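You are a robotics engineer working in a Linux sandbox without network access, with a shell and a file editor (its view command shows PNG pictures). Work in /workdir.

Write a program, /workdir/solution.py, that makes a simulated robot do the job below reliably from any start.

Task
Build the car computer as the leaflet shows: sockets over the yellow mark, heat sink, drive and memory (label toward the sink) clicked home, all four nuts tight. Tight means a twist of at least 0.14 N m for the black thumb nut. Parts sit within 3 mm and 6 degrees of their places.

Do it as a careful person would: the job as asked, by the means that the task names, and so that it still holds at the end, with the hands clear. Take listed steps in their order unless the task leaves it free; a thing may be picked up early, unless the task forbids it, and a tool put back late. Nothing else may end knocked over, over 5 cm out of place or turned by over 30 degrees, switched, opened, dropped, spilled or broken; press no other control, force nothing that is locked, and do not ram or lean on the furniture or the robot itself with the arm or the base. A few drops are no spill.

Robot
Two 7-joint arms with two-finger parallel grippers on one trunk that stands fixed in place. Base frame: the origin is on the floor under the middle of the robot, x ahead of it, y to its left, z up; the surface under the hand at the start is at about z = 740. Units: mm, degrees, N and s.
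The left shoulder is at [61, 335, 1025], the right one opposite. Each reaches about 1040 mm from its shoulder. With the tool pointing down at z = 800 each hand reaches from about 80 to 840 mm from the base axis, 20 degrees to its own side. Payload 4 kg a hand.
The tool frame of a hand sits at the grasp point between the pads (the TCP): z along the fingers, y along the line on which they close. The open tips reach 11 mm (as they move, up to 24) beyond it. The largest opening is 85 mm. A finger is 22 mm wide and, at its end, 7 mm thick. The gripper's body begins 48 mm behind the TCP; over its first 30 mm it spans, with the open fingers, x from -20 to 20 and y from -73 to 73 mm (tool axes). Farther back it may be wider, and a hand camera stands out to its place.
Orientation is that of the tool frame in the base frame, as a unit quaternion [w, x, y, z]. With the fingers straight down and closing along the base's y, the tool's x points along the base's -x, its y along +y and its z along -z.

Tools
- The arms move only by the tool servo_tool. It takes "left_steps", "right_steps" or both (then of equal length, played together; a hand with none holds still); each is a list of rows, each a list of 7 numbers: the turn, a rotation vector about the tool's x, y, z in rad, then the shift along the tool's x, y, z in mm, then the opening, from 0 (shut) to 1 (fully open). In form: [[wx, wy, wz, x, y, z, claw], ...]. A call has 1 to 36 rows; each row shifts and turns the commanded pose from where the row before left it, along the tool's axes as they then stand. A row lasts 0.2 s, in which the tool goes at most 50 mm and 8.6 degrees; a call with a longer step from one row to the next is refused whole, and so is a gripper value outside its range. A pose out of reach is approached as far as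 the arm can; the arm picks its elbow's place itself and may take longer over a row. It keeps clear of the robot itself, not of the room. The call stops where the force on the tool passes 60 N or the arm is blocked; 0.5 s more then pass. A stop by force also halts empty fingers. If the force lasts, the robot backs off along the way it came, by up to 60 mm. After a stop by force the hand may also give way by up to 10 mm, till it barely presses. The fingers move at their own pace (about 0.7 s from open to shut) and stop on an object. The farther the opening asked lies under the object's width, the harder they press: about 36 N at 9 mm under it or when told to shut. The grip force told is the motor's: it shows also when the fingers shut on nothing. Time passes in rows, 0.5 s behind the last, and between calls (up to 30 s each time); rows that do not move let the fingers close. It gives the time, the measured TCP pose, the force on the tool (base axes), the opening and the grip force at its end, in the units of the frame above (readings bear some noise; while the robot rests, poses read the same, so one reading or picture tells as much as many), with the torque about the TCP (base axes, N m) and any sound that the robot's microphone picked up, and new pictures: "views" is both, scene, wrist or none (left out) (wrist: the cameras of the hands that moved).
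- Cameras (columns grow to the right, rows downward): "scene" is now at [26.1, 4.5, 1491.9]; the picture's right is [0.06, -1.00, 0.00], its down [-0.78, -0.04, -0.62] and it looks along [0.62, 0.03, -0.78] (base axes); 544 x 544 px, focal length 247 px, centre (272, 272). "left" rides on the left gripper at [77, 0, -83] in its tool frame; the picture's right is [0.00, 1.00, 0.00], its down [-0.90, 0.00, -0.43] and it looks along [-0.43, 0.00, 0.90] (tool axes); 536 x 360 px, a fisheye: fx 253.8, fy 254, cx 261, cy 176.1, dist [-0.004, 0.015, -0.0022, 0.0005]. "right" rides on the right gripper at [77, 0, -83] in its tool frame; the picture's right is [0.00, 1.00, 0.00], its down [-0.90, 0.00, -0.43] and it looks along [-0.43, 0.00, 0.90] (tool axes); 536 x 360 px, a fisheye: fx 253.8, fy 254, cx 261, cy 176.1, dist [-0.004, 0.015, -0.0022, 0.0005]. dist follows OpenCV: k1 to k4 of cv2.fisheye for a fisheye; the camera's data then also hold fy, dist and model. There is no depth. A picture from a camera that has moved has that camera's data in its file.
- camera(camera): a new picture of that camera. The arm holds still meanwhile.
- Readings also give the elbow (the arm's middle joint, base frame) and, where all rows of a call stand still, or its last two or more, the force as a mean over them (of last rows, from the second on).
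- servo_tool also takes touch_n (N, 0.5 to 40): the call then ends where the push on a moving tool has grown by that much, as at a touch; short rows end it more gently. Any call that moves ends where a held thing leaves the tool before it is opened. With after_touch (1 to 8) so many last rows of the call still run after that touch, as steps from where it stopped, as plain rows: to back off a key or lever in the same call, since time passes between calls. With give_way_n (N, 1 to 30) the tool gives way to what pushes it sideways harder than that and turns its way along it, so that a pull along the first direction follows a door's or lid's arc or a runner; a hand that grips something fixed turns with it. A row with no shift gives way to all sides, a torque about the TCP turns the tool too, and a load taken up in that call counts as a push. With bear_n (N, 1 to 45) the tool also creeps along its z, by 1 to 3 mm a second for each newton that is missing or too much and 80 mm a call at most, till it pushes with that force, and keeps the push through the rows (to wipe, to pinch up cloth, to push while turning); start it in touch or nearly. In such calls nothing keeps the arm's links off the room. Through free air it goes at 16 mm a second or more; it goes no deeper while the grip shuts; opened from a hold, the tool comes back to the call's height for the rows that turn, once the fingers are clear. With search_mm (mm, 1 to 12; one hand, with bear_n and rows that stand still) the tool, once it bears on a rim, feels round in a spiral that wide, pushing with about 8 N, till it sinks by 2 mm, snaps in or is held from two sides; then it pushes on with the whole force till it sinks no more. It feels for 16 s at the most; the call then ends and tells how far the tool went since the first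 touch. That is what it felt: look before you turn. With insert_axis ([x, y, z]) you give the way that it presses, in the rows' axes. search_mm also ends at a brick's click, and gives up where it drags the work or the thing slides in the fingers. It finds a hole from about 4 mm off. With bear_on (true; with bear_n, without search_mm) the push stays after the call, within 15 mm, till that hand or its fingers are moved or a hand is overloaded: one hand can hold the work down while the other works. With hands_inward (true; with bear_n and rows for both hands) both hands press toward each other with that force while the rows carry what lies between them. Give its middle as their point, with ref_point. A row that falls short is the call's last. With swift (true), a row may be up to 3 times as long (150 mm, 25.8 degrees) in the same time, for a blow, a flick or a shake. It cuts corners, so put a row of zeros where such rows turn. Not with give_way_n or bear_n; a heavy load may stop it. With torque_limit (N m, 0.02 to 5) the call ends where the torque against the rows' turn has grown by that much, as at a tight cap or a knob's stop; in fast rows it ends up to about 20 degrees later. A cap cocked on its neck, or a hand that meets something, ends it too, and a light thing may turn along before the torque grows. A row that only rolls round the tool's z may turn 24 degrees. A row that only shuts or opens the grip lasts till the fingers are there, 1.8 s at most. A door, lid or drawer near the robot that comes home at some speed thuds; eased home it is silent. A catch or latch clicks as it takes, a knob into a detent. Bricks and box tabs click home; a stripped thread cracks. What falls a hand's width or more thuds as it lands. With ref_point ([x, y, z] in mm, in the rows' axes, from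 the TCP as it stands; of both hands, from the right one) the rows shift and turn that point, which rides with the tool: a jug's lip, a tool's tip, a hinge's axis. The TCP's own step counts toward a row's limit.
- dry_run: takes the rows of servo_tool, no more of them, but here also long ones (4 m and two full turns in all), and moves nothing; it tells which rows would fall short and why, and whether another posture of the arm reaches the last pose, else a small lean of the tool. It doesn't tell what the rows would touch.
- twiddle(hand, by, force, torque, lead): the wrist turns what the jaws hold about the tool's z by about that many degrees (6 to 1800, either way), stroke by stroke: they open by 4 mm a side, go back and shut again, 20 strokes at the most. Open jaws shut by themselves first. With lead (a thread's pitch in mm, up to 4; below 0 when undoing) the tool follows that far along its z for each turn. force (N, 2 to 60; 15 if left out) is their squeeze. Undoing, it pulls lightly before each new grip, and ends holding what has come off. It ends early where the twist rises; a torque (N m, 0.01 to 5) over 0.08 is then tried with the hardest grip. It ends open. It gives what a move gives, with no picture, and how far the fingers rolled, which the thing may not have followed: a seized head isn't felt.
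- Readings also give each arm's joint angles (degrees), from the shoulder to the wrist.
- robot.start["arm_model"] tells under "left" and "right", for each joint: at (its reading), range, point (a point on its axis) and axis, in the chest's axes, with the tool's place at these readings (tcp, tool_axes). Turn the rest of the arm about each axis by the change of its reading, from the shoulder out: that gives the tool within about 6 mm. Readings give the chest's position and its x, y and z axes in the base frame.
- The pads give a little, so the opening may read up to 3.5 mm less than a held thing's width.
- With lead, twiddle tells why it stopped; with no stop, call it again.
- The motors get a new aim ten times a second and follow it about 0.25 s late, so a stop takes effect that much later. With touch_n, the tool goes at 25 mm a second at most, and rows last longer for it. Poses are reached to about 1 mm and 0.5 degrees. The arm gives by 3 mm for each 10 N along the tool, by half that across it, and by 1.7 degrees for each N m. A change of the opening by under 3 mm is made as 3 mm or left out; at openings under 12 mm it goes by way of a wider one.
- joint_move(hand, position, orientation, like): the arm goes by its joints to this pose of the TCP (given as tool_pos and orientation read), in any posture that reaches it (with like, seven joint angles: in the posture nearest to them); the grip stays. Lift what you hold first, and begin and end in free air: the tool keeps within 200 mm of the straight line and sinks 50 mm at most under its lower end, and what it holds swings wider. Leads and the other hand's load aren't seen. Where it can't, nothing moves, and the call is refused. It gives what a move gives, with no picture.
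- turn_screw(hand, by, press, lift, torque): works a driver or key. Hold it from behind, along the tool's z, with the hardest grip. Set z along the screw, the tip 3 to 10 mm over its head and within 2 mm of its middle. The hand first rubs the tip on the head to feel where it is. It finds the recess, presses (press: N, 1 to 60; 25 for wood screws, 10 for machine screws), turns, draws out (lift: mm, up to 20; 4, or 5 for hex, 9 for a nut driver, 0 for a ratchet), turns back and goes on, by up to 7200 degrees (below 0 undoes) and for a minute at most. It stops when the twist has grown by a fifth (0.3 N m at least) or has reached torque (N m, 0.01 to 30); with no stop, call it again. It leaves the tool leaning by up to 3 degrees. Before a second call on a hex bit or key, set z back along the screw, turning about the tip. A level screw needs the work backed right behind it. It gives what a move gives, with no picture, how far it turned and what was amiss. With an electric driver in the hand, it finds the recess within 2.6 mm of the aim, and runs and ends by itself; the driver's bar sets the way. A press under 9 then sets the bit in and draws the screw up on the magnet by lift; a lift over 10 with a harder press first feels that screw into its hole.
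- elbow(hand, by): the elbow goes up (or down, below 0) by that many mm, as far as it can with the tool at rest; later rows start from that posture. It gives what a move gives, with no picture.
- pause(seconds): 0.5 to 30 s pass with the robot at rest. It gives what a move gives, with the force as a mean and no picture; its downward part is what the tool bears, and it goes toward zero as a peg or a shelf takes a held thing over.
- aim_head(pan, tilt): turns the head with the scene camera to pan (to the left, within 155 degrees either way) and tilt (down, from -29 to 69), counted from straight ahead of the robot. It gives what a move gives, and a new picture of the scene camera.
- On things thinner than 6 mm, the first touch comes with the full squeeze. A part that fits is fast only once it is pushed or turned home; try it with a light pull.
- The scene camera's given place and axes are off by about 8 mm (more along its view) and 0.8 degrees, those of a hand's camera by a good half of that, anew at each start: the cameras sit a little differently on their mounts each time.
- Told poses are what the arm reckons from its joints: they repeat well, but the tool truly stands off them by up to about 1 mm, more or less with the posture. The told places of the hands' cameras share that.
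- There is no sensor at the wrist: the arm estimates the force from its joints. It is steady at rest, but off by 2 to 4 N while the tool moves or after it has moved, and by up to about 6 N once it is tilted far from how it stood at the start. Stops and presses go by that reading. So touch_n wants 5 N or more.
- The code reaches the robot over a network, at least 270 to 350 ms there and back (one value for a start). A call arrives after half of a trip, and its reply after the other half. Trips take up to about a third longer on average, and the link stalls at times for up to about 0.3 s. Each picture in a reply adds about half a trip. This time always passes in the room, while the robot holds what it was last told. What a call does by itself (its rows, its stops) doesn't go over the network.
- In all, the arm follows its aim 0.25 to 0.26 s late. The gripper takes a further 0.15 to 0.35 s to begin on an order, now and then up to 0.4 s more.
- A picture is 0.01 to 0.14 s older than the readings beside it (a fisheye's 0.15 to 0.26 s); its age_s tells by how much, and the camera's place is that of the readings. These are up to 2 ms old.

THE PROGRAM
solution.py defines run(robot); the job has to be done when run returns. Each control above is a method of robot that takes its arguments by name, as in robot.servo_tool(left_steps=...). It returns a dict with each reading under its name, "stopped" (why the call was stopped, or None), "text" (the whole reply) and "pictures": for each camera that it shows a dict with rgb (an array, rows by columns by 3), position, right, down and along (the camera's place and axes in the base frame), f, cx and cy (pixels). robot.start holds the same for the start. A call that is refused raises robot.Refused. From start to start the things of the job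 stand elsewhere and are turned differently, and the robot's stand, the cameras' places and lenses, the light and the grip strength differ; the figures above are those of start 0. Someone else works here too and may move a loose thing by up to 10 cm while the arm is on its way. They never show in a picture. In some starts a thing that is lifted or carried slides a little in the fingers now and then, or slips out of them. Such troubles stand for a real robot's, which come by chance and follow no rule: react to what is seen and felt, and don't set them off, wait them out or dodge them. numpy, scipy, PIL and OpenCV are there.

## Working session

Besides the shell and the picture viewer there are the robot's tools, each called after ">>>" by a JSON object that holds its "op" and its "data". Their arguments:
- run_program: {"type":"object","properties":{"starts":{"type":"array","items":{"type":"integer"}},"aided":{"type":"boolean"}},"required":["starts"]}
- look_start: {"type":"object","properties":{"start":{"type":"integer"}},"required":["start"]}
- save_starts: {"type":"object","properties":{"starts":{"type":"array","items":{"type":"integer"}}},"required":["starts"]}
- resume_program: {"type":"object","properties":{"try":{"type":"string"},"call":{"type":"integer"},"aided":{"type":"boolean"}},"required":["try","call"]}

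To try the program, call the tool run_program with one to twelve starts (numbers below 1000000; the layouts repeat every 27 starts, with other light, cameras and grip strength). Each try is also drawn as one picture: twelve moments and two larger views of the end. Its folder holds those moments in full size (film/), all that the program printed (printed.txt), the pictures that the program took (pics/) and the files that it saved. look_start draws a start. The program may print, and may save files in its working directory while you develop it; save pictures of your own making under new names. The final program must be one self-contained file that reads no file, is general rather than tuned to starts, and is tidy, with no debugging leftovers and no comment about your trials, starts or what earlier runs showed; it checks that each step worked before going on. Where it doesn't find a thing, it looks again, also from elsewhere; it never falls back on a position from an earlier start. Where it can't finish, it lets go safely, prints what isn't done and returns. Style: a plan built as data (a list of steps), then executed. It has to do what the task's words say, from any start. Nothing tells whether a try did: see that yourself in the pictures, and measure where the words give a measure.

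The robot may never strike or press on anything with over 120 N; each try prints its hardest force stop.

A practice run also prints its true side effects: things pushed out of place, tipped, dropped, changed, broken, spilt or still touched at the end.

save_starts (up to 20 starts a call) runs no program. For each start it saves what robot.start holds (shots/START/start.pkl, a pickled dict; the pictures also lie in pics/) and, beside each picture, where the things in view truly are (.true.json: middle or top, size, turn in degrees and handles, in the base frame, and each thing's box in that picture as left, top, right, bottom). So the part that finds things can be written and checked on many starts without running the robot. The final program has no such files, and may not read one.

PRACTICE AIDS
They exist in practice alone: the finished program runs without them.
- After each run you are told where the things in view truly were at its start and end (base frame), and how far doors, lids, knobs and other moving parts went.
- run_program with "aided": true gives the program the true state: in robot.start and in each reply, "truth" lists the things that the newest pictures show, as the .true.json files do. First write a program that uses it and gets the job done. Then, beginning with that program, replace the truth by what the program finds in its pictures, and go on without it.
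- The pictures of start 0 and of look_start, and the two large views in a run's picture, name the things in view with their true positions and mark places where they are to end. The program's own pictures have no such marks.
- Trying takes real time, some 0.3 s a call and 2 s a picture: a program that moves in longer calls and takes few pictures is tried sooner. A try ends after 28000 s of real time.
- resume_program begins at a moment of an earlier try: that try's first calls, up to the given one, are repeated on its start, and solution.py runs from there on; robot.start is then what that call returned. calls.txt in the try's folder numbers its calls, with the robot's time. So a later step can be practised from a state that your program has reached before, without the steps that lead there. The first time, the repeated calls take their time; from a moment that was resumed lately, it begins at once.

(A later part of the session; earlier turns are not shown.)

>>> {"op": "run_program", "data": {"starts": [31,35,36,37,40,44,46,49,52,53], "aided": true}}

```text
start 31: the program ran to its end; ended at 1864 s after 569 calls; force stops 0; side effects: none; picture: runs/021_start31/film.png
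truly, at the start (base frame, mm): computer base plate middle [648.0, -83.0, 789.0], turned -91.0 degrees; main board middle [738.0, 115.0, 771.0], turned -91.0 degrees; top plate with fan middle [728.0, -285.0, 771.0], turned -91.0 degrees; brass spacer middle [461.0, -220.0, 762.0], turned 120.0 degrees; brass spacer middle [498.0, -281.0, 762.0], turned 175.0 degrees; brass spacer middle [528.0, -177.0, 774.0], turned 57.0 degrees; brass spacer middle [575.0, -285.0, 774.0], turned -108.0 degrees; blue heat sink middle [633.0, 34.0, 765.0], turned 4.0 degrees; blue memory card middle [634.0, 162.0, 768.0], turned -91.0 degrees; red flash drive middle [574.0, 164.0, 771.0], turned -91.0 degrees; black thumb nut middle [535.0, -134.0, 759.0], turned 60.0 degrees; black thumb nut middle [477.0, -73.0, 747.0], turned -128.0 degrees; black thumb nut middle [468.0, -331.0, 747.0], turned 107.0 degrees; black thumb nut middle [538.0, -390.0, 749.0], turned 104.0 degrees; grey work board middle [668.0, -84.0, 753.0], turned -91.0 degrees; green work shorts middle [632.0, 381.0, 773.0], its own corners (two of the hem, then the upper outer ends) [[622.0, 335.0, 741.0], [751.0, 344.0, 741.0], [750.0, 449.0, 745.0], [602.0, 474.0, 742.0]], the middle of its top edge [708.0, 401.0, 741.0], 18% lying open
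truly, at the end (base frame, mm): computer base plate middle [452.0, 39.0, 777.0], turned -92.0 degrees; main board middle [452.0, 39.0, 765.0], turned -92.0 degrees; top plate with fan middle [452.0, 39.0, 811.0], turned -92.0 degrees; brass spacer middle [406.0, -14.0, 780.0], turned 155.0 degrees; brass spacer middle [494.0, -17.0, 780.0], turned -112.0 degrees; brass spacer middle [498.0, 91.0, 780.0], turned 100.0 degrees; brass spacer middle [410.0, 94.0, 780.0], turned -69.0 degrees; red flash drive middle [452.0, 6.0, 777.0], turned -92.0 degrees; black thumb nut middle [410.0, 94.0, 813.0], turned -3.0 degrees; black thumb nut middle [494.0, -16.0, 813.0], turned 162.0 degrees; black thumb nut middle [498.0, 92.0, 813.0], turned 131.0 degrees; black thumb nut middle [406.0, -13.0, 813.0], turned -149.0 degrees; green work shorts middle [632.0, 381.0, 773.0], its own corners (two of the hem, then the upper outer ends) [[622.0, 335.0, 741.0], [751.0, 344.0, 741.0], [750.0, 449.0, 745.0], [602.0, 474.0, 742.0]], the middle of its top edge [708.0, 401.0, 741.0], 18% lying open; grey work board middle [668.0, -84.0, 753.0], turned -91.0 degrees
nut 3: the thumb nut is no longer where it was seen
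The computer is built.

start 35: the program ran to its end; ended at 1627 s after 489 calls; force stops 0; side effects: none; picture: runs/021_start35/film.png
truly, at the start (base frame, mm): computer base plate middle [588.0, 22.0, 789.0], turned -90.0 degrees; main board middle [672.0, 222.0, 771.0], turned -90.0 degrees; top plate with fan middle [673.0, -178.0, 771.0], turned -90.0 degrees; brass spacer middle [435.0, -15.0, 762.0], turned 174.0 degrees; brass spacer middle [441.0, 18.0, 762.0], turned -97.0 degrees; brass spacer middle [487.0, -1.0, 774.0], turned -162.0 degrees; brass spacer middle [444.0, -162.0, 762.0], turned 112.0 degrees; blue heat sink middle [509.0, 318.0, 765.0], turned 13.0 degrees; blue memory card middle [568.0, 267.0, 768.0], turned -90.0 degrees; red flash drive middle [508.0, 267.0, 771.0], turned -90.0 degrees; black thumb nut middle [611.0, -305.0, 751.0], turned 134.0 degrees; black thumb nut middle [469.0, -124.0, 759.0], turned 115.0 degrees; black thumb nut middle [475.0, -245.0, 759.0], turned -69.0 degrees; black thumb nut middle [428.0, -248.0, 747.0], turned -69.0 degrees; grey work board middle [608.0, 22.0, 753.0], turned -90.0 degrees
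truly, at the end (base frame, mm): computer base plate middle [588.0, 22.0, 789.0], turned -90.0 degrees; main board middle [587.0, 22.0, 777.0], turned -90.0 degrees; top plate with fan middle [588.0, 22.0, 823.0], turned -90.0 degrees; brass spacer middle [633.0, -32.0, 792.0], turned -149.0 degrees; brass spacer middle [545.0, -31.0, 792.0], turned -171.0 degrees; brass spacer middle [632.0, 76.0, 792.0], turned 81.0 degrees; red flash drive middle [588.0, -11.0, 789.0], turned 90.0 degrees; black thumb nut middle [544.0, -32.0, 825.0], turned 68.0 degrees; black thumb nut middle [632.0, 76.0, 825.0], turned 106.0 degrees; black thumb nut middle [632.0, -32.0, 825.0], turned -74.0 degrees; black thumb nut middle [544.0, 76.0, 825.0], turned -79.0 degrees; green work shorts middle [582.0, 481.0, 773.0], its own corners (two of the hem, then the upper outer ends) [[572.0, 435.0, 741.0], [701.0, 444.0, 741.0], [700.0, 549.0, 745.0], [552.0, 574.0, 742.0]], the middle of its top edge [658.0, 501.0, 741.0], 18% lying open
The computer is built.

start 36: the program ran to its end; ended at 1819 s after 573 calls; force stops 0; side effects: none; picture: runs/021_start36/film.png
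truly, at the start (base frame, mm): computer base plate middle [588.0, 22.0, 789.0], turned -90.0 degrees; main board middle [672.0, 222.0, 771.0], turned -90.0 degrees; top plate with fan middle [673.0, -178.0, 771.0], turned -90.0 degrees; brass spacer middle [545.0, -136.0, 774.0], turned 38.0 degrees; brass spacer middle [490.0, 18.0, 774.0], turned -179.0 degrees; brass spacer middle [412.0, -193.0, 762.0], turned -94.0 degrees; brass spacer middle [594.0, -304.0, 746.0], turned 178.0 degrees; blue heat sink middle [516.0, 338.0, 760.0], turned 23.0 degrees; blue memory card middle [568.0, 267.0, 768.0], turned -90.0 degrees; red flash drive middle [508.0, 267.0, 771.0], turned -90.0 degrees; black thumb nut middle [497.0, -141.0, 759.0], turned 92.0 degrees; black thumb nut middle [451.0, -73.0, 747.0], turned 163.0 degrees; black thumb nut middle [547.0, -296.0, 747.0], turned -126.0 degrees; black thumb nut middle [531.0, -200.0, 759.0], turned -73.0 degrees; grey work board middle [608.0, 22.0, 753.0], turned -90.0 degrees
truly, at the end (base frame, mm): computer base plate middle [588.0, 22.0, 789.0], turned -90.0 degrees; main board middle [588.0, 22.0, 777.0], turned -90.0 degrees; top plate with fan middle [587.0, 22.0, 823.0], turned -90.0 degrees; brass spacer middle [632.0, -32.0, 792.0], turned -37.0 degrees; brass spacer middle [544.0, -33.0, 792.0], turned 39.0 degrees; blue memory card middle [628.0, 22.0, 786.0], turned -90.0 degrees; red flash drive middle [588.0, -11.0, 789.0], turned 90.0 degrees; black thumb nut middle [631.0, 76.0, 825.0], turned 89.0 degrees; black thumb nut middle [544.0, -32.0, 825.0], turned 151.0 degrees; black thumb nut middle [543.0, 76.0, 825.0], turned 160.0 degrees; black thumb nut middle [632.0, -32.0, 825.0], turned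 -49.0 degrees; green work shorts middle [582.0, 481.0, 773.0], its own corners (two of the hem, then the upper outer ends) [[572.0, 435.0, 741.0], [701.0, 444.0, 741.0], [700.0, 549.0, 745.0], [552.0, 574.0, 742.0]], the middle of its top edge [658.0, 501.0, 741.0], 18% lying open
spacer 4: the fingers did not close on the spacer as they should
spacer 4: the spacer is no longer where it was seen
The computer is built.

start 37: the program ran to its end; ended at 2851 s after 1356 calls; force stops 0; side effects: none; picture: runs/021_start37/film.png
truly, at the start (base frame, mm): computer base plate middle [676.0, 26.0, 789.0], turned -7.0 degrees; main board middle [772.0, 222.0, 771.0], turned -90.0 degrees; top plate with fan middle [773.0, -178.0, 771.0], turned -90.0 degrees; brass spacer middle [556.0, -144.0, 762.0], turned -66.0 degrees; brass spacer middle [515.0, -51.0, 762.0], turned -157.0 degrees; brass spacer middle [518.0, -104.0, 762.0], turned 118.0 degrees; brass spacer middle [692.0, -138.0, 774.0], turned 118.0 degrees; blue heat sink middle [615.0, 211.0, 765.0], turned -54.0 degrees; blue memory card middle [668.0, 267.0, 768.0], turned -90.0 degrees; red flash drive middle [608.0, 267.0, 771.0], turned -90.0 degrees; black thumb nut middle [613.0, -112.0, 759.0], turned 8.0 degrees; black thumb nut middle [545.0, 5.0, 747.0], turned 158.0 degrees; black thumb nut middle [557.0, -251.0, 747.0], turned -35.0 degrees; black thumb nut middle [653.0, -323.0, 747.0], turned 96.0 degrees; grey work board middle [708.0, 22.0, 753.0], turned -90.0 degrees
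truly, at the end (base frame, mm): 
drive: the flash drive slipped out of the fingers
nut 4: the thumb nut slipped out of the fingers
nut 4: no loose thumb nut is to be seen
nut 4: no loose thumb nut is to be seen
nut 4: no loose thumb nut is to be seen
nut 4: no loose thumb nut is to be seen
nut 4: no loose thumb nut is to be seen
Not done: nut 4

start 40: the program ran to its end; ended at 2283 s after 801 calls; force stops 0; side effects: none; picture: runs/021_start40/film.png
truly, at the start (base frame, mm): computer base plate middle [638.0, 22.0, 789.0], turned -90.0 degrees; main board middle [722.0, 222.0, 771.0], turned -90.0 degrees; top plate with fan middle [723.0, -178.0, 771.0], turned -90.0 degrees; brass spacer middle [492.0, -118.0, 746.0], turned 91.0 degrees; brass spacer middle [584.0, -115.0, 774.0], turned -171.0 degrees; brass spacer middle [526.0, -192.0, 774.0], turned 29.0 degrees; brass spacer middle [544.0, -46.0, 774.0], turned -139.0 degrees; blue heat sink middle [502.0, 133.0, 760.0], turned 145.0 degrees; blue memory card middle [618.0, 267.0, 768.0], turned -90.0 degrees; red flash drive middle [558.0, 267.0, 771.0], turned -90.0 degrees; black thumb nut middle [470.0, -136.0, 747.0], turned 89.0 degrees; black thumb nut middle [466.0, -76.0, 747.0], turned -138.0 degrees; black thumb nut middle [523.0, -339.0, 747.0], turned -156.0 degrees; black thumb nut middle [583.0, -210.0, 759.0], turned -77.0 degrees; grey work board middle [658.0, 22.0, 753.0], turned -90.0 degrees; green work shorts middle [632.0, 481.0, 773.0], its own corners (two of the hem, then the upper outer ends) [[622.0, 435.0, 741.0], [751.0, 444.0, 741.0], [750.0, 549.0, 745.0], [602.0, 574.0, 742.0]], the middle of its top edge [708.0, 501.0, 741.0], 18%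 lying open
truly, at the end (base frame, mm): computer base plate middle [638.0, 22.0, 789.0], turned -90.0 degrees; main board middle [638.0, 22.0, 777.0], turned -90.0 degrees; top plate with fan middle [638.0, 22.0, 823.0], turned -90.0 degrees; brass spacer middle [594.0, -32.0, 792.0], turned -127.0 degrees; brass spacer middle [682.0, -32.0, 792.0], turned -117.0 degrees; brass spacer middle [594.0, 76.0, 792.0], turned 53.0 degrees; blue memory card middle [678.0, 21.0, 786.0], turned -90.0 degrees; red flash drive middle [638.0, -11.0, 789.0], turned 89.0 degrees; black thumb nut middle [682.0, 76.0, 825.0], turned 89.0 degrees; black thumb nut middle [594.0, 76.0, 825.0], turned -169.0 degrees; black thumb nut middle [682.0, -32.0, 825.0], turned -157.0 degrees; black thumb nut middle [594.0, -32.0, 825.0], turned -102.0 degrees; green work shorts middle [632.0, 481.0, 773.0], its own corners (two of the hem, then the upper outer ends) [[622.0, 435.0, 741.0], [751.0, 444.0, 741.0], [750.0, 549.0, 745.0], [602.0, 574.0, 742.0]], the middle of its top edge [708.0, 501.0, 741.0], 18% lying open
drive: the flash drive slipped out of the fingers
drive: the flash drive slipped out of the fingers
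top plate: the top plate slipped out of the fingers
nut 1: the thumb nut slipped out of the fingers
The computer is built.

start 44: the program ran to its end; ended at 1846 s after 591 calls; force stops 0; side effects: none; picture: runs/021_start44/film.png
truly, at the start (base frame, mm): computer base plate middle [688.0, 22.0, 789.0], turned -90.0 degrees; main board middle [772.0, 222.0, 771.0], turned -90.0 degrees; top plate with fan middle [773.0, -178.0, 771.0], turned -90.0 degrees; brass spacer middle [562.0, -95.0, 762.0], turned -158.0 degrees; brass spacer middle [674.0, -305.0, 762.0], turned 35.0 degrees; brass spacer middle [540.0, -202.0, 746.0], turned 100.0 degrees; brass spacer middle [533.0, -142.0, 762.0], turned -153.0 degrees; blue heat sink middle [577.0, 172.0, 765.0], turned 18.0 degrees; blue memory card middle [668.0, 267.0, 768.0], turned -90.0 degrees; red flash drive middle [608.0, 267.0, 771.0], turned -90.0 degrees; black thumb nut middle [518.0, -83.0, 747.0], turned 2.0 degrees; black thumb nut middle [508.0, -178.0, 747.0], turned -95.0 degrees; black thumb nut middle [624.0, -232.0, 759.0], turned 25.0 degrees; black thumb nut middle [581.0, -295.0, 747.0], turned -68.0 degrees; grey work board middle [708.0, 22.0, 753.0], turned -90.0 degrees; green work shorts middle [682.0, 481.0, 773.0], its own corners (two of the hem, then the upper outer ends) [[672.0, 435.0, 741.0], [801.0, 444.0, 741.0], [800.0, 548.0, 745.0], [652.0, 574.0, 742.0]], the middle of its top edge [758.0, 501.0, 741.0], 18% lying open
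truly, at the end (base frame, mm): computer base plate middle [639.0, 11.0, 789.0], turned -90.0 degrees; main board middle [639.0, 11.0, 777.0], turned -90.0 degrees; top plate with fan middle [639.0, 11.0, 823.0], turned -90.0 degrees; brass spacer middle [684.0, 65.0, 792.0], turned -175.0 degrees; brass spacer middle [596.0, 65.0, 792.0], turned 64.0 degrees; brass spacer middle [596.0, -43.0, 792.0], turned 126.0 degrees; brass spacer middle [683.0, -43.0, 792.0], turned -90.0 degrees; blue memory card middle [679.0, 11.0, 786.0], turned -90.0 degrees; red flash drive middle [639.0, -22.0, 789.0], turned -90.0 degrees; black thumb nut middle [684.0, 65.0, 825.0], turned -10.0 degrees; black thumb nut middle [596.0, 65.0, 825.0], turned -93.0 degrees; black thumb nut middle [683.0, -43.0, 825.0], turned -7.0 degrees; black thumb nut middle [595.0, -43.0, 825.0], turned -156.0 degrees; green work shorts middle [682.0, 481.0, 773.0], its own corners (two of the hem, then the upper outer ends) [[672.0, 435.0, 741.0], [801.0, 444.0, 741.0], [800.0, 548.0, 745.0], [652.0, 574.0, 742.0]], the middle of its top edge [758.0, 501.0, 741.0], 18% lying open
nut 2: the thumb nut is no longer where it was seen
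The computer is built.

start 46: the program ran to its end; ended at 1576 s after 461 calls; force stops 0; side effects: none; picture: runs/021_start46/film.png
truly, at the start (base frame, mm): computer base plate middle [599.0, 8.0, 789.0], turned 88.0 degrees; main board middle [672.0, 222.0, 771.0], turned -90.0 degrees; top plate with fan middle [673.0, -178.0, 771.0], turned -90.0 degrees; brass spacer middle [477.0, 21.0, 774.0], turned -128.0 degrees; brass spacer middle [487.0, -124.0, 774.0], turned -164.0 degrees; brass spacer middle [443.0, 1.0, 762.0], turned 98.0 degrees; brass spacer middle [592.0, -162.0, 774.0], turned -32.0 degrees; blue heat sink middle [556.0, 153.0, 765.0], turned 77.0 degrees; blue memory card middle [568.0, 267.0, 768.0], turned -90.0 degrees; red flash drive middle [508.0, 267.0, 771.0], turned -90.0 degrees; black thumb nut middle [586.0, -115.0, 759.0], turned 152.0 degrees; black thumb nut middle [416.0, -74.0, 747.0], turned -108.0 degrees; black thumb nut middle [512.0, -308.0, 747.0], turned 73.0 degrees; black thumb nut middle [553.0, -292.0, 747.0], turned 64.0 degrees; grey work board middle [608.0, 22.0, 753.0], turned -90.0 degrees; computer leaflet middle [862.0, 28.0, 873.0], turned -90.0 degrees
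truly, at the end (base frame, mm): computer base plate middle [601.0, 11.0, 789.0], turned -92.0 degrees; main board middle [600.0, 11.0, 777.0], turned -92.0 degrees; top plate with fan middle [601.0, 11.0, 823.0], turned -92.0 degrees; brass spacer middle [646.0, 63.0, 792.0], turned -174.0 degrees; brass spacer middle [643.0, -45.0, 792.0], turned 126.0 degrees; brass spacer middle [556.0, -42.0, 792.0], turned -29.0 degrees; red flash drive middle [599.0, -22.0, 789.0], turned -92.0 degrees; black thumb nut middle [558.0, 66.0, 825.0], turned 52.0 degrees; black thumb nut middle [646.0, 64.0, 825.0], turned -99.0 degrees; black thumb nut middle [643.0, -44.0, 825.0], turned 7.0 degrees; black thumb nut middle [555.0, -42.0, 825.0], turned -25.0 degrees; green work shorts middle [582.0, 481.0, 773.0], its own corners (two of the hem, then the upper outer ends) [[572.0, 435.0, 741.0], [701.0, 444.0, 741.0], [700.0, 548.0, 745.0], [552.0, 574.0, 742.0]], the middle of its top edge [658.0, 501.0, 741.0], 18% lying open
The computer is built.

start 49: the program ran to its end; ended at 1866 s after 595 calls; force stops 0; side effects: none; picture: runs/021_start49/film.png
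truly, at the start (base frame, mm): computer base plate middle [638.0, -28.0, 789.0], turned -90.0 degrees; main board middle [722.0, 172.0, 771.0], turned -90.0 degrees; top plate with fan middle [723.0, -228.0, 771.0], turned -90.0 degrees; brass spacer middle [472.0, -172.0, 762.0], turned -12.0 degrees; brass spacer middle [525.0, -22.0, 774.0], turned 1.0 degrees; brass spacer middle [493.0, -76.0, 762.0], turned -78.0 degrees; brass spacer middle [491.0, -228.0, 746.0], turned 86.0 degrees; blue heat sink middle [524.0, 106.0, 765.0], turned -94.0 degrees; blue memory card middle [618.0, 217.0, 768.0], turned -90.0 degrees; red flash drive middle [558.0, 217.0, 771.0], turned -90.0 degrees; black thumb nut middle [524.0, -153.0, 759.0], turned 107.0 degrees; black thumb nut middle [590.0, -170.0, 759.0], turned -178.0 degrees; black thumb nut middle [483.0, -298.0, 747.0], turned 33.0 degrees; black thumb nut middle [495.0, -377.0, 747.0], turned 15.0 degrees; grey work board middle [658.0, -28.0, 753.0], turned -90.0 degrees
truly, at the end (base frame, mm): computer base plate middle [639.0, -27.0, 789.0], turned -90.0 degrees; main board middle [638.0, -27.0, 777.0], turned -90.0 degrees; top plate with fan middle [639.0, -27.0, 823.0], turned -89.0 degrees; brass spacer middle [595.0, 26.0, 792.0], turned -4.0 degrees; brass spacer middle [683.0, 27.0, 792.0], turned -46.0 degrees; brass spacer middle [683.0, -81.0, 792.0], turned -34.0 degrees; brass spacer middle [595.0, -81.0, 792.0], turned 142.0 degrees; red flash drive middle [638.0, -60.0, 789.0], turned 90.0 degrees; black thumb nut middle [682.0, 27.0, 825.0], turned 103.0 degrees; black thumb nut middle [595.0, -82.0, 825.0], turned 164.0 degrees; black thumb nut middle [594.0, 26.0, 825.0], turned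 19.0 degrees; black thumb nut middle [683.0, -81.0, 825.0], turned 7.0 degrees; green work shorts middle [632.0, 431.0, 773.0], its own corners (two of the hem, then the upper outer ends) [[622.0, 385.0, 741.0], [751.0, 394.0, 741.0], [750.0, 499.0, 745.0], [602.0, 524.0, 742.0]], the middle of its top edge [708.0, 451.0, 741.0], 18% lying open
nut 2: the fingers did not close on the thumb nut as they should
The computer is built.

start 52: the program ran to its end; ended at 599 s after 389 calls; force stops 0; side effects: none; picture: runs/021_start52/film.png
truly, at the start (base frame, mm): computer base plate middle [607.0, -83.0, 789.0], turned 161.0 degrees; main board middle [722.0, 122.0, 771.0], turned -90.0 degrees; top plate with fan middle [723.0, -278.0, 771.0], turned -90.0 degrees; brass spacer middle [638.0, -322.0, 774.0], turned 30.0 degrees; brass spacer middle [533.0, -286.0, 774.0], turned -147.0 degrees; brass spacer middle [484.0, -239.0, 762.0], turned 80.0 degrees; brass spacer middle [500.0, -278.0, 762.0], turned -135.0 degrees; blue heat sink middle [543.0, 104.0, 765.0], turned -50.0 degrees; blue memory card middle [618.0, 167.0, 768.0], turned -90.0 degrees; red flash drive middle [558.0, 167.0, 771.0], turned -90.0 degrees; black thumb nut middle [628.0, -377.0, 759.0], turned -178.0 degrees; black thumb nut middle [519.0, -206.0, 759.0], turned 146.0 degrees; black thumb nut middle [583.0, -306.0, 759.0], turned 100.0 degrees; black thumb nut middle [557.0, -409.0, 747.0], turned 135.0 degrees; grey work board middle [658.0, -78.0, 753.0], turned -90.0 degrees; green work shorts middle [632.0, 381.0, 773.0], its own corners (two of the hem, then the upper outer ends) [[622.0, 335.0, 741.0], [751.0, 344.0, 741.0], [750.0, 449.0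, 745.0], [602.0, 474.0, 742.0]], the middle of its top edge [708.0, 401.0, 741.0], 18% lying open
truly, at the end (base frame, mm): computer base plate middle [607.0, -83.0, 789.0], turned 161.0 degrees; main board middle [722.0, 122.0, 771.0], turned -90.0 degrees; top plate with fan middle [723.0, -278.0, 771.0], turned -90.0 degrees; brass spacer middle [638.0, -322.0, 774.0], turned 30.0 degrees; brass spacer middle [533.0, -286.0, 774.0], turned -147.0 degrees; brass spacer middle [484.0, -239.0, 762.0], turned 80.0 degrees; brass spacer middle [500.0, -278.0, 762.0], turned -135.0 degrees; blue heat sink middle [543.0, 104.0, 765.0], turned -50.0 degrees; blue memory card middle [618.0, 167.0, 768.0], turned -90.0 degrees; red flash drive middle [558.0, 167.0, 771.0], turned -90.0 degrees; black thumb nut middle [628.0, -377.0, 759.0], turned -178.0 degrees; black thumb nut middle [519.0, -206.0, 759.0], turned 146.0 degrees; black thumb nut middle [583.0, -306.0, 759.0], turned 100.0 degrees; black thumb nut middle [557.0, -409.0, 747.0], turned 135.0 degrees; green work shorts middle [632.0, 381.0, 773.0], its own corners (two of the hem, then the upper outer ends) [[622.0, 335.0, 741.0], [751.0, 344.0, 741.0], [750.0, 449.0, 745.0], [602.0, 474.0, 742.0]], the middle of its top edge [708.0, 401.0, 741.0], 18% lying open; grey work board middle [658.0, -78.0, 753.0], turned -90.0 degrees
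finding the parts: the right camera cannot see the base plate from enough sides
finding the parts: the right camera cannot see the base plate from enough sides
finding the parts: the right camera cannot see the base plate from enough sides
finding the parts: the right camera cannot see the base plate from enough sides
finding the parts: the right camera cannot see the base plate from enough sides
finding the parts: the right camera cannot see the base plate from enough sides
Not done: finding the parts, base plate, main board, heat sink, drive, memory, spacer 1, spacer 2, spacer 3, spacer 4, top plate, nut 1, nut 2, nut 3, nut 4

start 53: the program ran to its end; ended at 1677 s after 513 calls; force stops 0; side effects: none; picture: runs/021_start53/film.png
truly, at the start (base frame, mm): computer base plate middle [638.0, -28.0, 789.0], turned -90.0 degrees; main board middle [722.0, 172.0, 771.0], turned -90.0 degrees; top plate with fan middle [723.0, -228.0, 771.0], turned -90.0 degrees; brass spacer middle [571.0, -188.0, 774.0], turned -155.0 degrees; brass spacer middle [622.0, -141.0, 774.0], turned -67.0 degrees; brass spacer middle [493.0, -115.0, 762.0], turned 54.0 degrees; brass spacer middle [489.0, -153.0, 746.0], turned -90.0 degrees; blue heat sink middle [492.0, 140.0, 759.0], turned 48.0 degrees; blue memory card middle [618.0, 217.0, 768.0], turned -90.0 degrees; red flash drive middle [558.0, 217.0, 771.0], turned -90.0 degrees; black thumb nut middle [537.0, -76.0, 759.0], turned -116.0 degrees; black thumb nut middle [613.0, -356.0, 747.0], turned -36.0 degrees; black thumb nut middle [591.0, -251.0, 759.0], turned 4.0 degrees; black thumb nut middle [463.0, -266.0, 747.0], turned 0.0 degrees; grey work board middle [658.0, -28.0,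 753.0], turned -90.0 degrees
truly, at the end (base frame, mm): computer base plate middle [638.0, 4.0, 789.0], turned -90.0 degrees; main board middle [637.0, 4.0, 777.0], turned -90.0 degrees; top plate with fan middle [638.0, 3.0, 823.0], turned -90.0 degrees; brass spacer middle [593.0, 57.0, 792.0], turned -133.0 degrees; brass spacer middle [682.0, -50.0, 792.0], turned -2.0 degrees; brass spacer middle [681.0, 58.0, 792.0], turned 33.0 degrees; brass spacer middle [594.0, -50.0, 792.0], turned -53.0 degrees; blue memory card middle [678.0, 4.0, 786.0], turned -90.0 degrees; red flash drive middle [638.0, -29.0, 789.0], turned -90.0 degrees; black thumb nut middle [681.0, 58.0, 825.0], turned -166.0 degrees; black thumb nut middle [682.0, -50.0, 825.0], turned 16.0 degrees; black thumb nut middle [593.0, 58.0, 825.0], turned 4.0 degrees; black thumb nut middle [594.0, -50.0, 825.0], turned -19.0 degrees; green work shorts middle [632.0, 431.0, 773.0], its own corners (two of the hem, then the upper outer ends) [[622.0, 385.0, 741.0], [751.0, 394.0, 741.0], [750.0, 499.0, 745.0], [602.0, 524.0, 742.0]], the middle of its top edge [708.0, 451.0, 741.0], 18% lying open
The computer is built.
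```

```bash
cd /workdir; head -40 runs/021_start52/log.txt | cut -c1-260
```

```text
[0|0] === begin finding the parts
[2|3]  swing right cpu 0.1 [121.1 -38.2  77.2  90.6  37.5  97.3 138.4] -> [119.3 -19.1 101.4  90.6  18.7  85.8 161.3]
[4|7]  swing right cpu 0.1 [122.6 -14.9 112.3  93.9  14.   80.6 128.9] -> [129.2 -11.8 123.4  93.7  10.   79.8 133.9]
[33|51]  swing right cpu 0.0 [162.8 -50.  139.5  62.9  33.5  69.3 -17.9] -> [162.8 -50.  139.5  62.9  33.5  69.3 -17.9]
[34|54]  swing right cpu 0.0 [175.2 -69.3  96.2  51.1  73.6  90.9 -27.6] -> [175.2 -69.3  96.2  51.1  73.6  90.9 -27.6]
[37|56]  swing right cpu 0.0 [175.4 -70.2  94.1  50.9  75.6  92.  -27.9] -> [175.4 -70.2  94.1  50.9  75.6  92.  -27.9]
[42|64]  swing right cpu 0.0 [166.3 -64.9  88.5  86.6  71.1  87.8 -48. ] -> [170.9 -45.9 118.8  86.3  45.9  66.  -33.3]
[45|67] stock #0-11 cpu 5 cloth 0
[45|67]        work board(661.6,-64.8,752.0 y-4.0 t0.0) m0.43 vs[4,13,-1 y-90.0 T0]
[45|67]        base plate(605.0,-77.2,756.8 y-109.4 t1.5) m0.94 vs[-1,6,-1 y161.0 T0]
[45|67]  swing right cpu 0.1 [164.  -33.6 109.5 112.3  42.7  54.4 -39.3] -> [164.  -33.6 109.5 112.3  42.7  54.4 -39.3]
[46|75]  swing right cpu 0.1 [168.1 -44.2 107.6 104.5  55.   64.3  -9.2] -> [168.1 -44.2 107.6 104.5  55.   64.3  -9.2]
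[47|77]  swing right cpu 0.0 [171.9 -52.5 106.9  96.2  63.9  72.3  25.5] -> [171.9 -52.5 106.9  96.2  63.9  72.3  25.5]
[48|79]  swing right cpu 0.0 [175.3 -61.1 103.9  86.5  73.4  81.5  63. ] -> [175.3 -61.1 103.9  86.5  73.4  81.5  63. ]
[51|82]  swing right cpu 0.0 [175.2 -68.8  94.5  84.5  82.7  90.8  69.9] -> [175.2 -68.8  94.5  84.5  82.7  90.8  69.9]
[52|84]  swing right cpu 0.0 [175.5 -69.6  93.9  82.7  82.7  92.3  66.3] -> [175.5 -69.6  93.9  82.7  82.7  92.3  66.3]
[52|84]  swing right cpu 0.0 [175.5 -69.6  93.9  82.7  82.7  92.3  66.3] -> [175.5 -69.6  93.9  82.7  82.7  92.3  66.3]
[53|86]  swing right cpu 0.0 [175.1 -71.9  90.5  79.8  83.5  95.4  65.2] -> [175.1 -71.9  90.5  79.8  83.5  95.4  65.2]
[53|86]  swing right cpu 0.0 [175.1 -71.9  90.5  79.8  83.5  95.4  65.2] -> [175.1 -71.9  90.5  79.8  83.5  95.4  65.2]
[54|88]   r servo 5 [ 571.7 -104.8  864. ] j[91. 82. 34.] l20 e1155 F [-0.7  0.1  0.1] w85.2 
[55|90]   r joint 0 [ 571.4 -105.1  863.9] j[82. 65. 35.] l20 e1240 F [-1.4 -0.8  0.4] w85.2 
[55|90]  swing right cpu 0.0 [161.4 -72.9  87.  103.   91.3  82.   33.6] -> [161.9 -60.1 101.8 103.   81.7  65.1  35.2]
[56|92]   r joint 0 [ 571.3 -104.5  864.3] j[72. 52. 39.] l20 e1298 F [-0.9 -0.1 -1.5] w85.2 
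[56|92]  swing right cpu 0.2 [161.9 -60.1 101.8 103.   81.7  65.1  35.2] -> [165.4 -50.3 115.5 103.   72.4  52.   39. ]
[56|92]  swing right cpu 0.2 [165.4 -50.3 115.5 103.   72.4  52.   39. ] -> [165.4 -50.3 115.5 103.   72.4  52.   39. ]
[57|95]   r servo 5 [ 574.3 -114.6  865.1] j[78. 48. 71.] l24 e1279 F [ 0.8 -2.2 -1.3] w85.2 
[57|95]  swing right cpu 0.1 [156.9 -53.7 109.  107.4  77.9  47.9  70.6] -> [156.9 -53.7 109.  107.4  77.9  47.9  70.6]
[58|98]   r joint 0 [ 574.2 -114.6  865. ] j[68. 37. 77.] l24 e1321 F [-0.5 -1.2 -1. ] w85.2 
[58|98]  swing right cpu 0.2 [156.9 -53.7 109.  107.4  77.9  47.9  70.6] -> [160.9 -46.1 120.9 107.2  68.4  37.2  76.6]
[58|98] !! finding the parts: the right camera cannot see the base plate from enough sides
[58|98]  recover
[59|100]   r servo 1 [ 574.1 -114.7  864.8] j[68. 37. 77.] l24 e1320 F [-0.4 -1.2 -1. ] w85.2 
[90|145]  swing right cpu 0.0 [162.1 -49.6 141.2  62.8  29.7  68.4  -2.8] -> [155.6 -56.  120.7  63.   47.3  74.9 -12.2]
[91|148]  swing right cpu 0.0 [175.4 -70.9  92.7  49.7  75.6  92.4 -14. ] -> [175.4 -70.9  92.7  49.7  75.6  92.4 -14. ]
[94|151]  swing right cpu 0.0 [175.4 -71.7  90.5  49.8  77.8  93.4 -14.8] -> [175.4 -71.7  90.5  49.8  77.8  93.4 -14.8]
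[99|158]  swing right cpu 0.0 [165.  -67.8  84.6  86.5  72.7  89.7 -35.6] -> [168.1 -47.9 115.   86.5  47.3  66.6 -20.8]
[102|161] stock #13-24 cpu 6 cloth 0
[102|161]        work board(646.8,-78.6,752.0 y-6.6 t0.0) m0.38 vs[-11,-1,-1 y-90.0 T0]
[102|161]        base plate(606.5,-77.5,743.9 y-109.4 t0.5) m0.88 vs[-1,6,-14 y161.0 T0]
[103|170]  swing right cpu 0.1 [161.2 -36.4 105.9 111.6  43.8  56.2 -27.8] -> [166.  -29.2 118.1 111.4  33.3  50.2 -17.2]
```

```bash
cd /workdir; sed -n '/begin nut 4/,$p' runs/021_start37/log.txt | grep -vE '^\[[0-9|]*\]        [^t]' | cut -c1-210 | head -60
```

```text
[539|1558] === begin nut 4
[545|1566]  refresh #127,128 cpu 0.7 thumb nut(654.0,-322.8,754.5 y5.1 t179.9) m1.07 vs[1,0,0 y96.0 T180] | loose {'he': 0, 'sp': 0, 'th': 1}
[545|1566]  route way=True final=False cpu 0.8
[545|1566]  PICK left thumb nut cost 119 (654.0,-322.8,754.5 y5.1 t179.9) -> (418.2,-4.5,750.8 y120.0 t90.0) lean 60,30 grasp [ -0.  -18.6  -7.7]
[547|1573]  swing left cpu 0.4 [  0.8  11.3   6.7 102.9  -1.4  65.9   6. ] -> [ 15.1  11.5  24.  103.3  -5.1  66.1  10.2]
[548|1579]   l servo 24 [ 650.3 -283.5  772.8] j[-50.  32. 105.] l60 e1093 F [ 2.8 -0.5  1.5] w35.3 
[549|1579]  measure #129 thumb nut True share 0.96 moved [-1.5 -0.5 -0.1] 0.0deg -> (652.6,-323.3,754.4 y5.1 t179.9)  vs[-0,-0,1 y96.0 T180]
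[550|1580]   l servo 1 [ 649.8 -292.4  770.8] j[-49.  33. 103.] l60 e1087 F [ 3.2 -0.2  0.6] w35.3 
[551|1581]   l servo 1 [ 649.6 -292.1  769.8] j[-49.  33. 103.] l60 e1087 F [ 2.  -0.3 -0.4] w35.3 
[552|1583]   l servo 4 touch_n=11 [ 650.8 -305.   762.7] j[-49.  34. 102.] l60 e1074 F [2.7 0.3 1.7] w35.3 
[553|1584]   l servo 1 [ 650.6 -305.1  762.8] j[-49.  33. 102.] l60 e1075 F [2.6 0.4 2. ] w22.0 
[554|1586]   l servo 4 [ 650.5 -304.9  776.7] j[-49.  34. 100.] l60 e1086 F [ 3.  -0.4  0. ] w22.0 
[555|1594]   l servo 36 [424.8  -0.9 877.5] j[-41.  83. -34.] l30 e1310 F [ 0.8  0.2 -0.8] w22.0 
[556|1596]   l servo 4 [425.1  -0.9 789.2] j[-45.  74. -28.] l30 e1266 F [ 1.2 -0.8  2.3] w22.0 
[557|1596]  hold #130 share 0.12 change [-0.1 -0.   0.1] [ 0.1 -0.  -0. ] total [-0.1 -0.4  0.2] [ 0.1 -0.  -0. ]  vs[-1,0,0 y-40.0 T90]
[558|1597]   l servo 1 [424.6  -1.  777.9] j[-45.  73. -28.] l30 e1260 F [ 1.6 -1.   0.5] w22.0 
[559|1599]   l servo 5 touch_n=9 [424.9  -0.8 769.1] j[-45.  73. -28.] l30 e1254 F [ 1.5 -0.2  3.9] w22.0 
[560|1601]   l servo 1 [424.7  -0.7 768. ] j[-45.  72. -27.] l29 e1255 F [ 1.5 -1.4  2. ] w31.7 
[561|1602]   l servo 2 [433.2   4.2 785.2] j[-44.  74. -28.] l30 e1263 F [ 1.6 -0.1 -0.2] w31.7 
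[568|1614]  refresh #131,132 cpu 0.7 thumb nut(417.3,-1.5,749.4 y-59.3 t89.4) m1.17 vs[-0,-0,-2 y120.0 T90] | loose {'he': 0, 'sp': 0, 'th': 1}
[568|1614]  route way=True final=False cpu 0.5
[568|1614]  PICK left thumb nut cost 83 (417.3,-1.5,749.4 y-59.3 t89.4) -> (469.9,-69.3,740.0 y-30.0 t0.0) lean 44,45 grasp [ 0.  16.4 26.4]
[570|1626]   l servo 29 [380.1 -24.  783.7] j[49. 53. 37.] l44 e1281 F [-0.8 -0.7  3.7] w34.4 
[571|1626]  measure #133 thumb nut True share 0.74 moved [1.1 0.7 0.4] 0.3deg -> (418.4,-0.8,749.7 y-59.5 t89.4)  vs[1,0,-0 y120.0 T90]
[572|1627]   l servo 1 [386.4 -20.1 778.2] j[50. 52. 36.] l45 e1276 F [-2.3  0.6  3.3] w34.4 
[573|1629]   l servo 4 touch_n=11 [395.7 -14.9 767. ] j[51. 50. 36.] l45 e1268 F [-2.4 -0.2  2. ] w34.4 
[574|1631]   l servo 1 [395.7 -15.  767.4] j[51. 50. 36.] l45 e1269 F [-2.3 -0.2  2.1] w21.2 
[575|1632]   l servo 4 [395.4 -14.2 781.3] j[51. 51. 37.] l45 e1279 F [-0.8  0.2  2.4] w21.2 
[576|1638]   l servo 25 [477.8 -55.  786.5] j[-18.  50. 112.] l45 e1209 F [1.  1.2 0. ] w21.2 
[577|1638]  hold #134 share 0.31 change [-0.  -0.2  0.2] [-0.1 -0.  -0. ] total [-0.  -0.4 -0.2] [-0.1 -0.  -0. ]  vs[-0,0,-4 y74.0 T0]
[578|1640]   l servo 1 [478.3 -55.6 776. ] j[-18.  49. 112.] l45 e1201 F [ 1.5 -0.6  1.5] w21.2 
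[579|1642]   l servo 6 touch_n=9 [478.3 -55.1 766.2] j[-19.  49. 114.] l45 e1196 F [ 1.2 -0.8  1.6] w21.2 
[580|1643]   l servo 1 [478.2 -55.2 765.8] j[-19.  48. 114.] l45 e1196 F [2.4 0.4 0.4] w30.4 
[581|1644]   l servo 2 [485.3 -43.6 780.6] j[-19.  50. 114.] l45 e1206 F [ 0.4 -1.2  0.7] w30.4 
[587|1654]  refresh #135,136 cpu 0.4 thumb nut(470.0,-70.3,739.9 y-9.9 t0.1) m1.22 vs[0,-0,0 y75.0 T0] | loose {'he': 0, 'sp': 0, 'th': 1}
[587|1654]  route way=True final=True cpu 0.0
[587|1654]  PICK left thumb nut cost 0 (470.0,-70.3,739.9 y50.1 t0.1) -> (602.6,-47.0,817.6 y53.2 t0.0) lean 0,0 grasp [ 0.   0.  28.2]
[588|1657]   l servo 9 [470.3 -70.6 791.1] j[-10.  53.   3.] l0 e1290 F [-0.5  0.2  1.7] w34.0 
[589|1657]  measure #137 thumb nut True share 0.68 moved [ 0.3 -0.5 -0.1] 0.1deg -> (470.4,-70.9,739.8 y50.1 t0.1)  vs[0,-1,1 y75.0 T0]
[590|1659]   l servo 1 [470.7 -70.8 782.2] j[-10.  52.   3.] l0 e1286 F [ 0.3 -1.1  0.7] w34.0 
[591|1660]   l servo 4 touch_n=11 [470.4 -71.  767.9] j[-10.  50.   3.] l0 e1279 F [-0.4 -0.6  2.2] w34.0 
[592|1662]   l servo 1 [470.4 -71.  768.3] j[-10.  50.   3.] l0 e1280 F [-0.4 -0.7  2.5] w22.0 
[593|1664]   l servo 4 [470.6 -71.  782.2] j[-10.  52.   3.] l0 e1287 F [ 0.4 -1.   1.5] w22.0 
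[593|1665] !! nut 4: the thumb nut slipped out of the fingers
[593|1665]  recover
[594|1666]   l servo 1 [470.4 -70.7 848.1] j[-9. 60.  2.] l0 e1316 F [0.6 0.2 0.3] w10.1 
[602|1680]  measure #138,139 top plate True share 0.72 moved [-0.4 -0.1 -0.3] 0.5deg -> (643.1,9.3,817.3 y3.7 t0.2)  vs[0,0,-0 y-86.0 T0]
[602|1680]  height_in #138,139 thumb nut None share 0.00  vs[-87,-6,0 y-56.0 T0]
[611|1699]  height_in #138,139,140,141,142 thumb nut None share 0.05  vs[-87,-6,0 y-56.0 T0]
[626|1728]  refresh #143,144,145,146,147 cpu 1.9 | loose {'he': 0, 'sp': 0, 'th': 0}
[664|1778] stock #148-159 cpu 6 cloth 16
[664|1778]        top plate(643.1,9.3,817.6 y3.7 t0.0) m1.00 vs[0,0,-0 y-86.0 T0]
[664|1778]        thumb nut(683.5,66.0,817.6 y3.7 t0.0) m1.00 vs[89,5,0 y-32.0 T0]
[664|1778]        thumb nut(690.4,-41.8,817.6 y3.7 t0.0) m1.00 vs[0,-1,0 y-56.0 T0]
[664|1778]        thumb nut(595.7,60.4,817.6 y3.7 t0.0) m1.00 vs[1,-1,0 y-32.0 T0]
[664|1778]        thumb nut(694.8,-34.0,828.8 y-13.9 t3.8) m0.62 vs[5,7,11 y-56.0 T0]
[679|1810]  refresh #160,161,162,163,164 cpu 2.7 | loose {'he': 0, 'sp': 0, 'th': 0}
[717|1862] stock #165-176 cpu 5 cloth 12
[717|1862]        top plate(643.1,9.3,817.6 y3.7 t0.0) m1.00 vs[0,0,-0 y-86.0 T0]
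[717|1862]        thumb nut(683.5,66.0,817.6 y3.7 t0.0) m1.00 vs[89,5,0 y-32.0 T0]
```

```bash
cd /workdir; ls; wc -l src/*; ls runs | tail -30; ls shots | head -50
```

```text
__pycache__
dev
pics
runs
shots
solution.py
src
src_014
src_018
src_020
start0
tab.py
v
    21 src/00_head.py
    92 src/01_geom.py
   181 src/02_shapes.py
   185 src/03_vision.py
   196 src/04_parts.py
   248 src/05_search.py
   329 src/06_arm.py
   172 src/07_bench.py
   171 src/08_planner.py
   443 src/09_job.py
  2038 total
018_start23
018_start24
018_start3
018_start5
019_start0
019_start1
019_start11
019_start12
019_start16
019_start23
019_start24
019_start7
020_start0
020_start1
020_start11
020_start12
020_start16
020_start23
020_start24
020_start7
021_start31
021_start35
021_start36
021_start37
021_start40
021_start44
021_start46
021_start49
021_start52
021_start53
0
1
10
11
12
13
14
15
16
17
18
19
2
20
21
22
23
24
25
26
3
4
5
6
7
8
9
```

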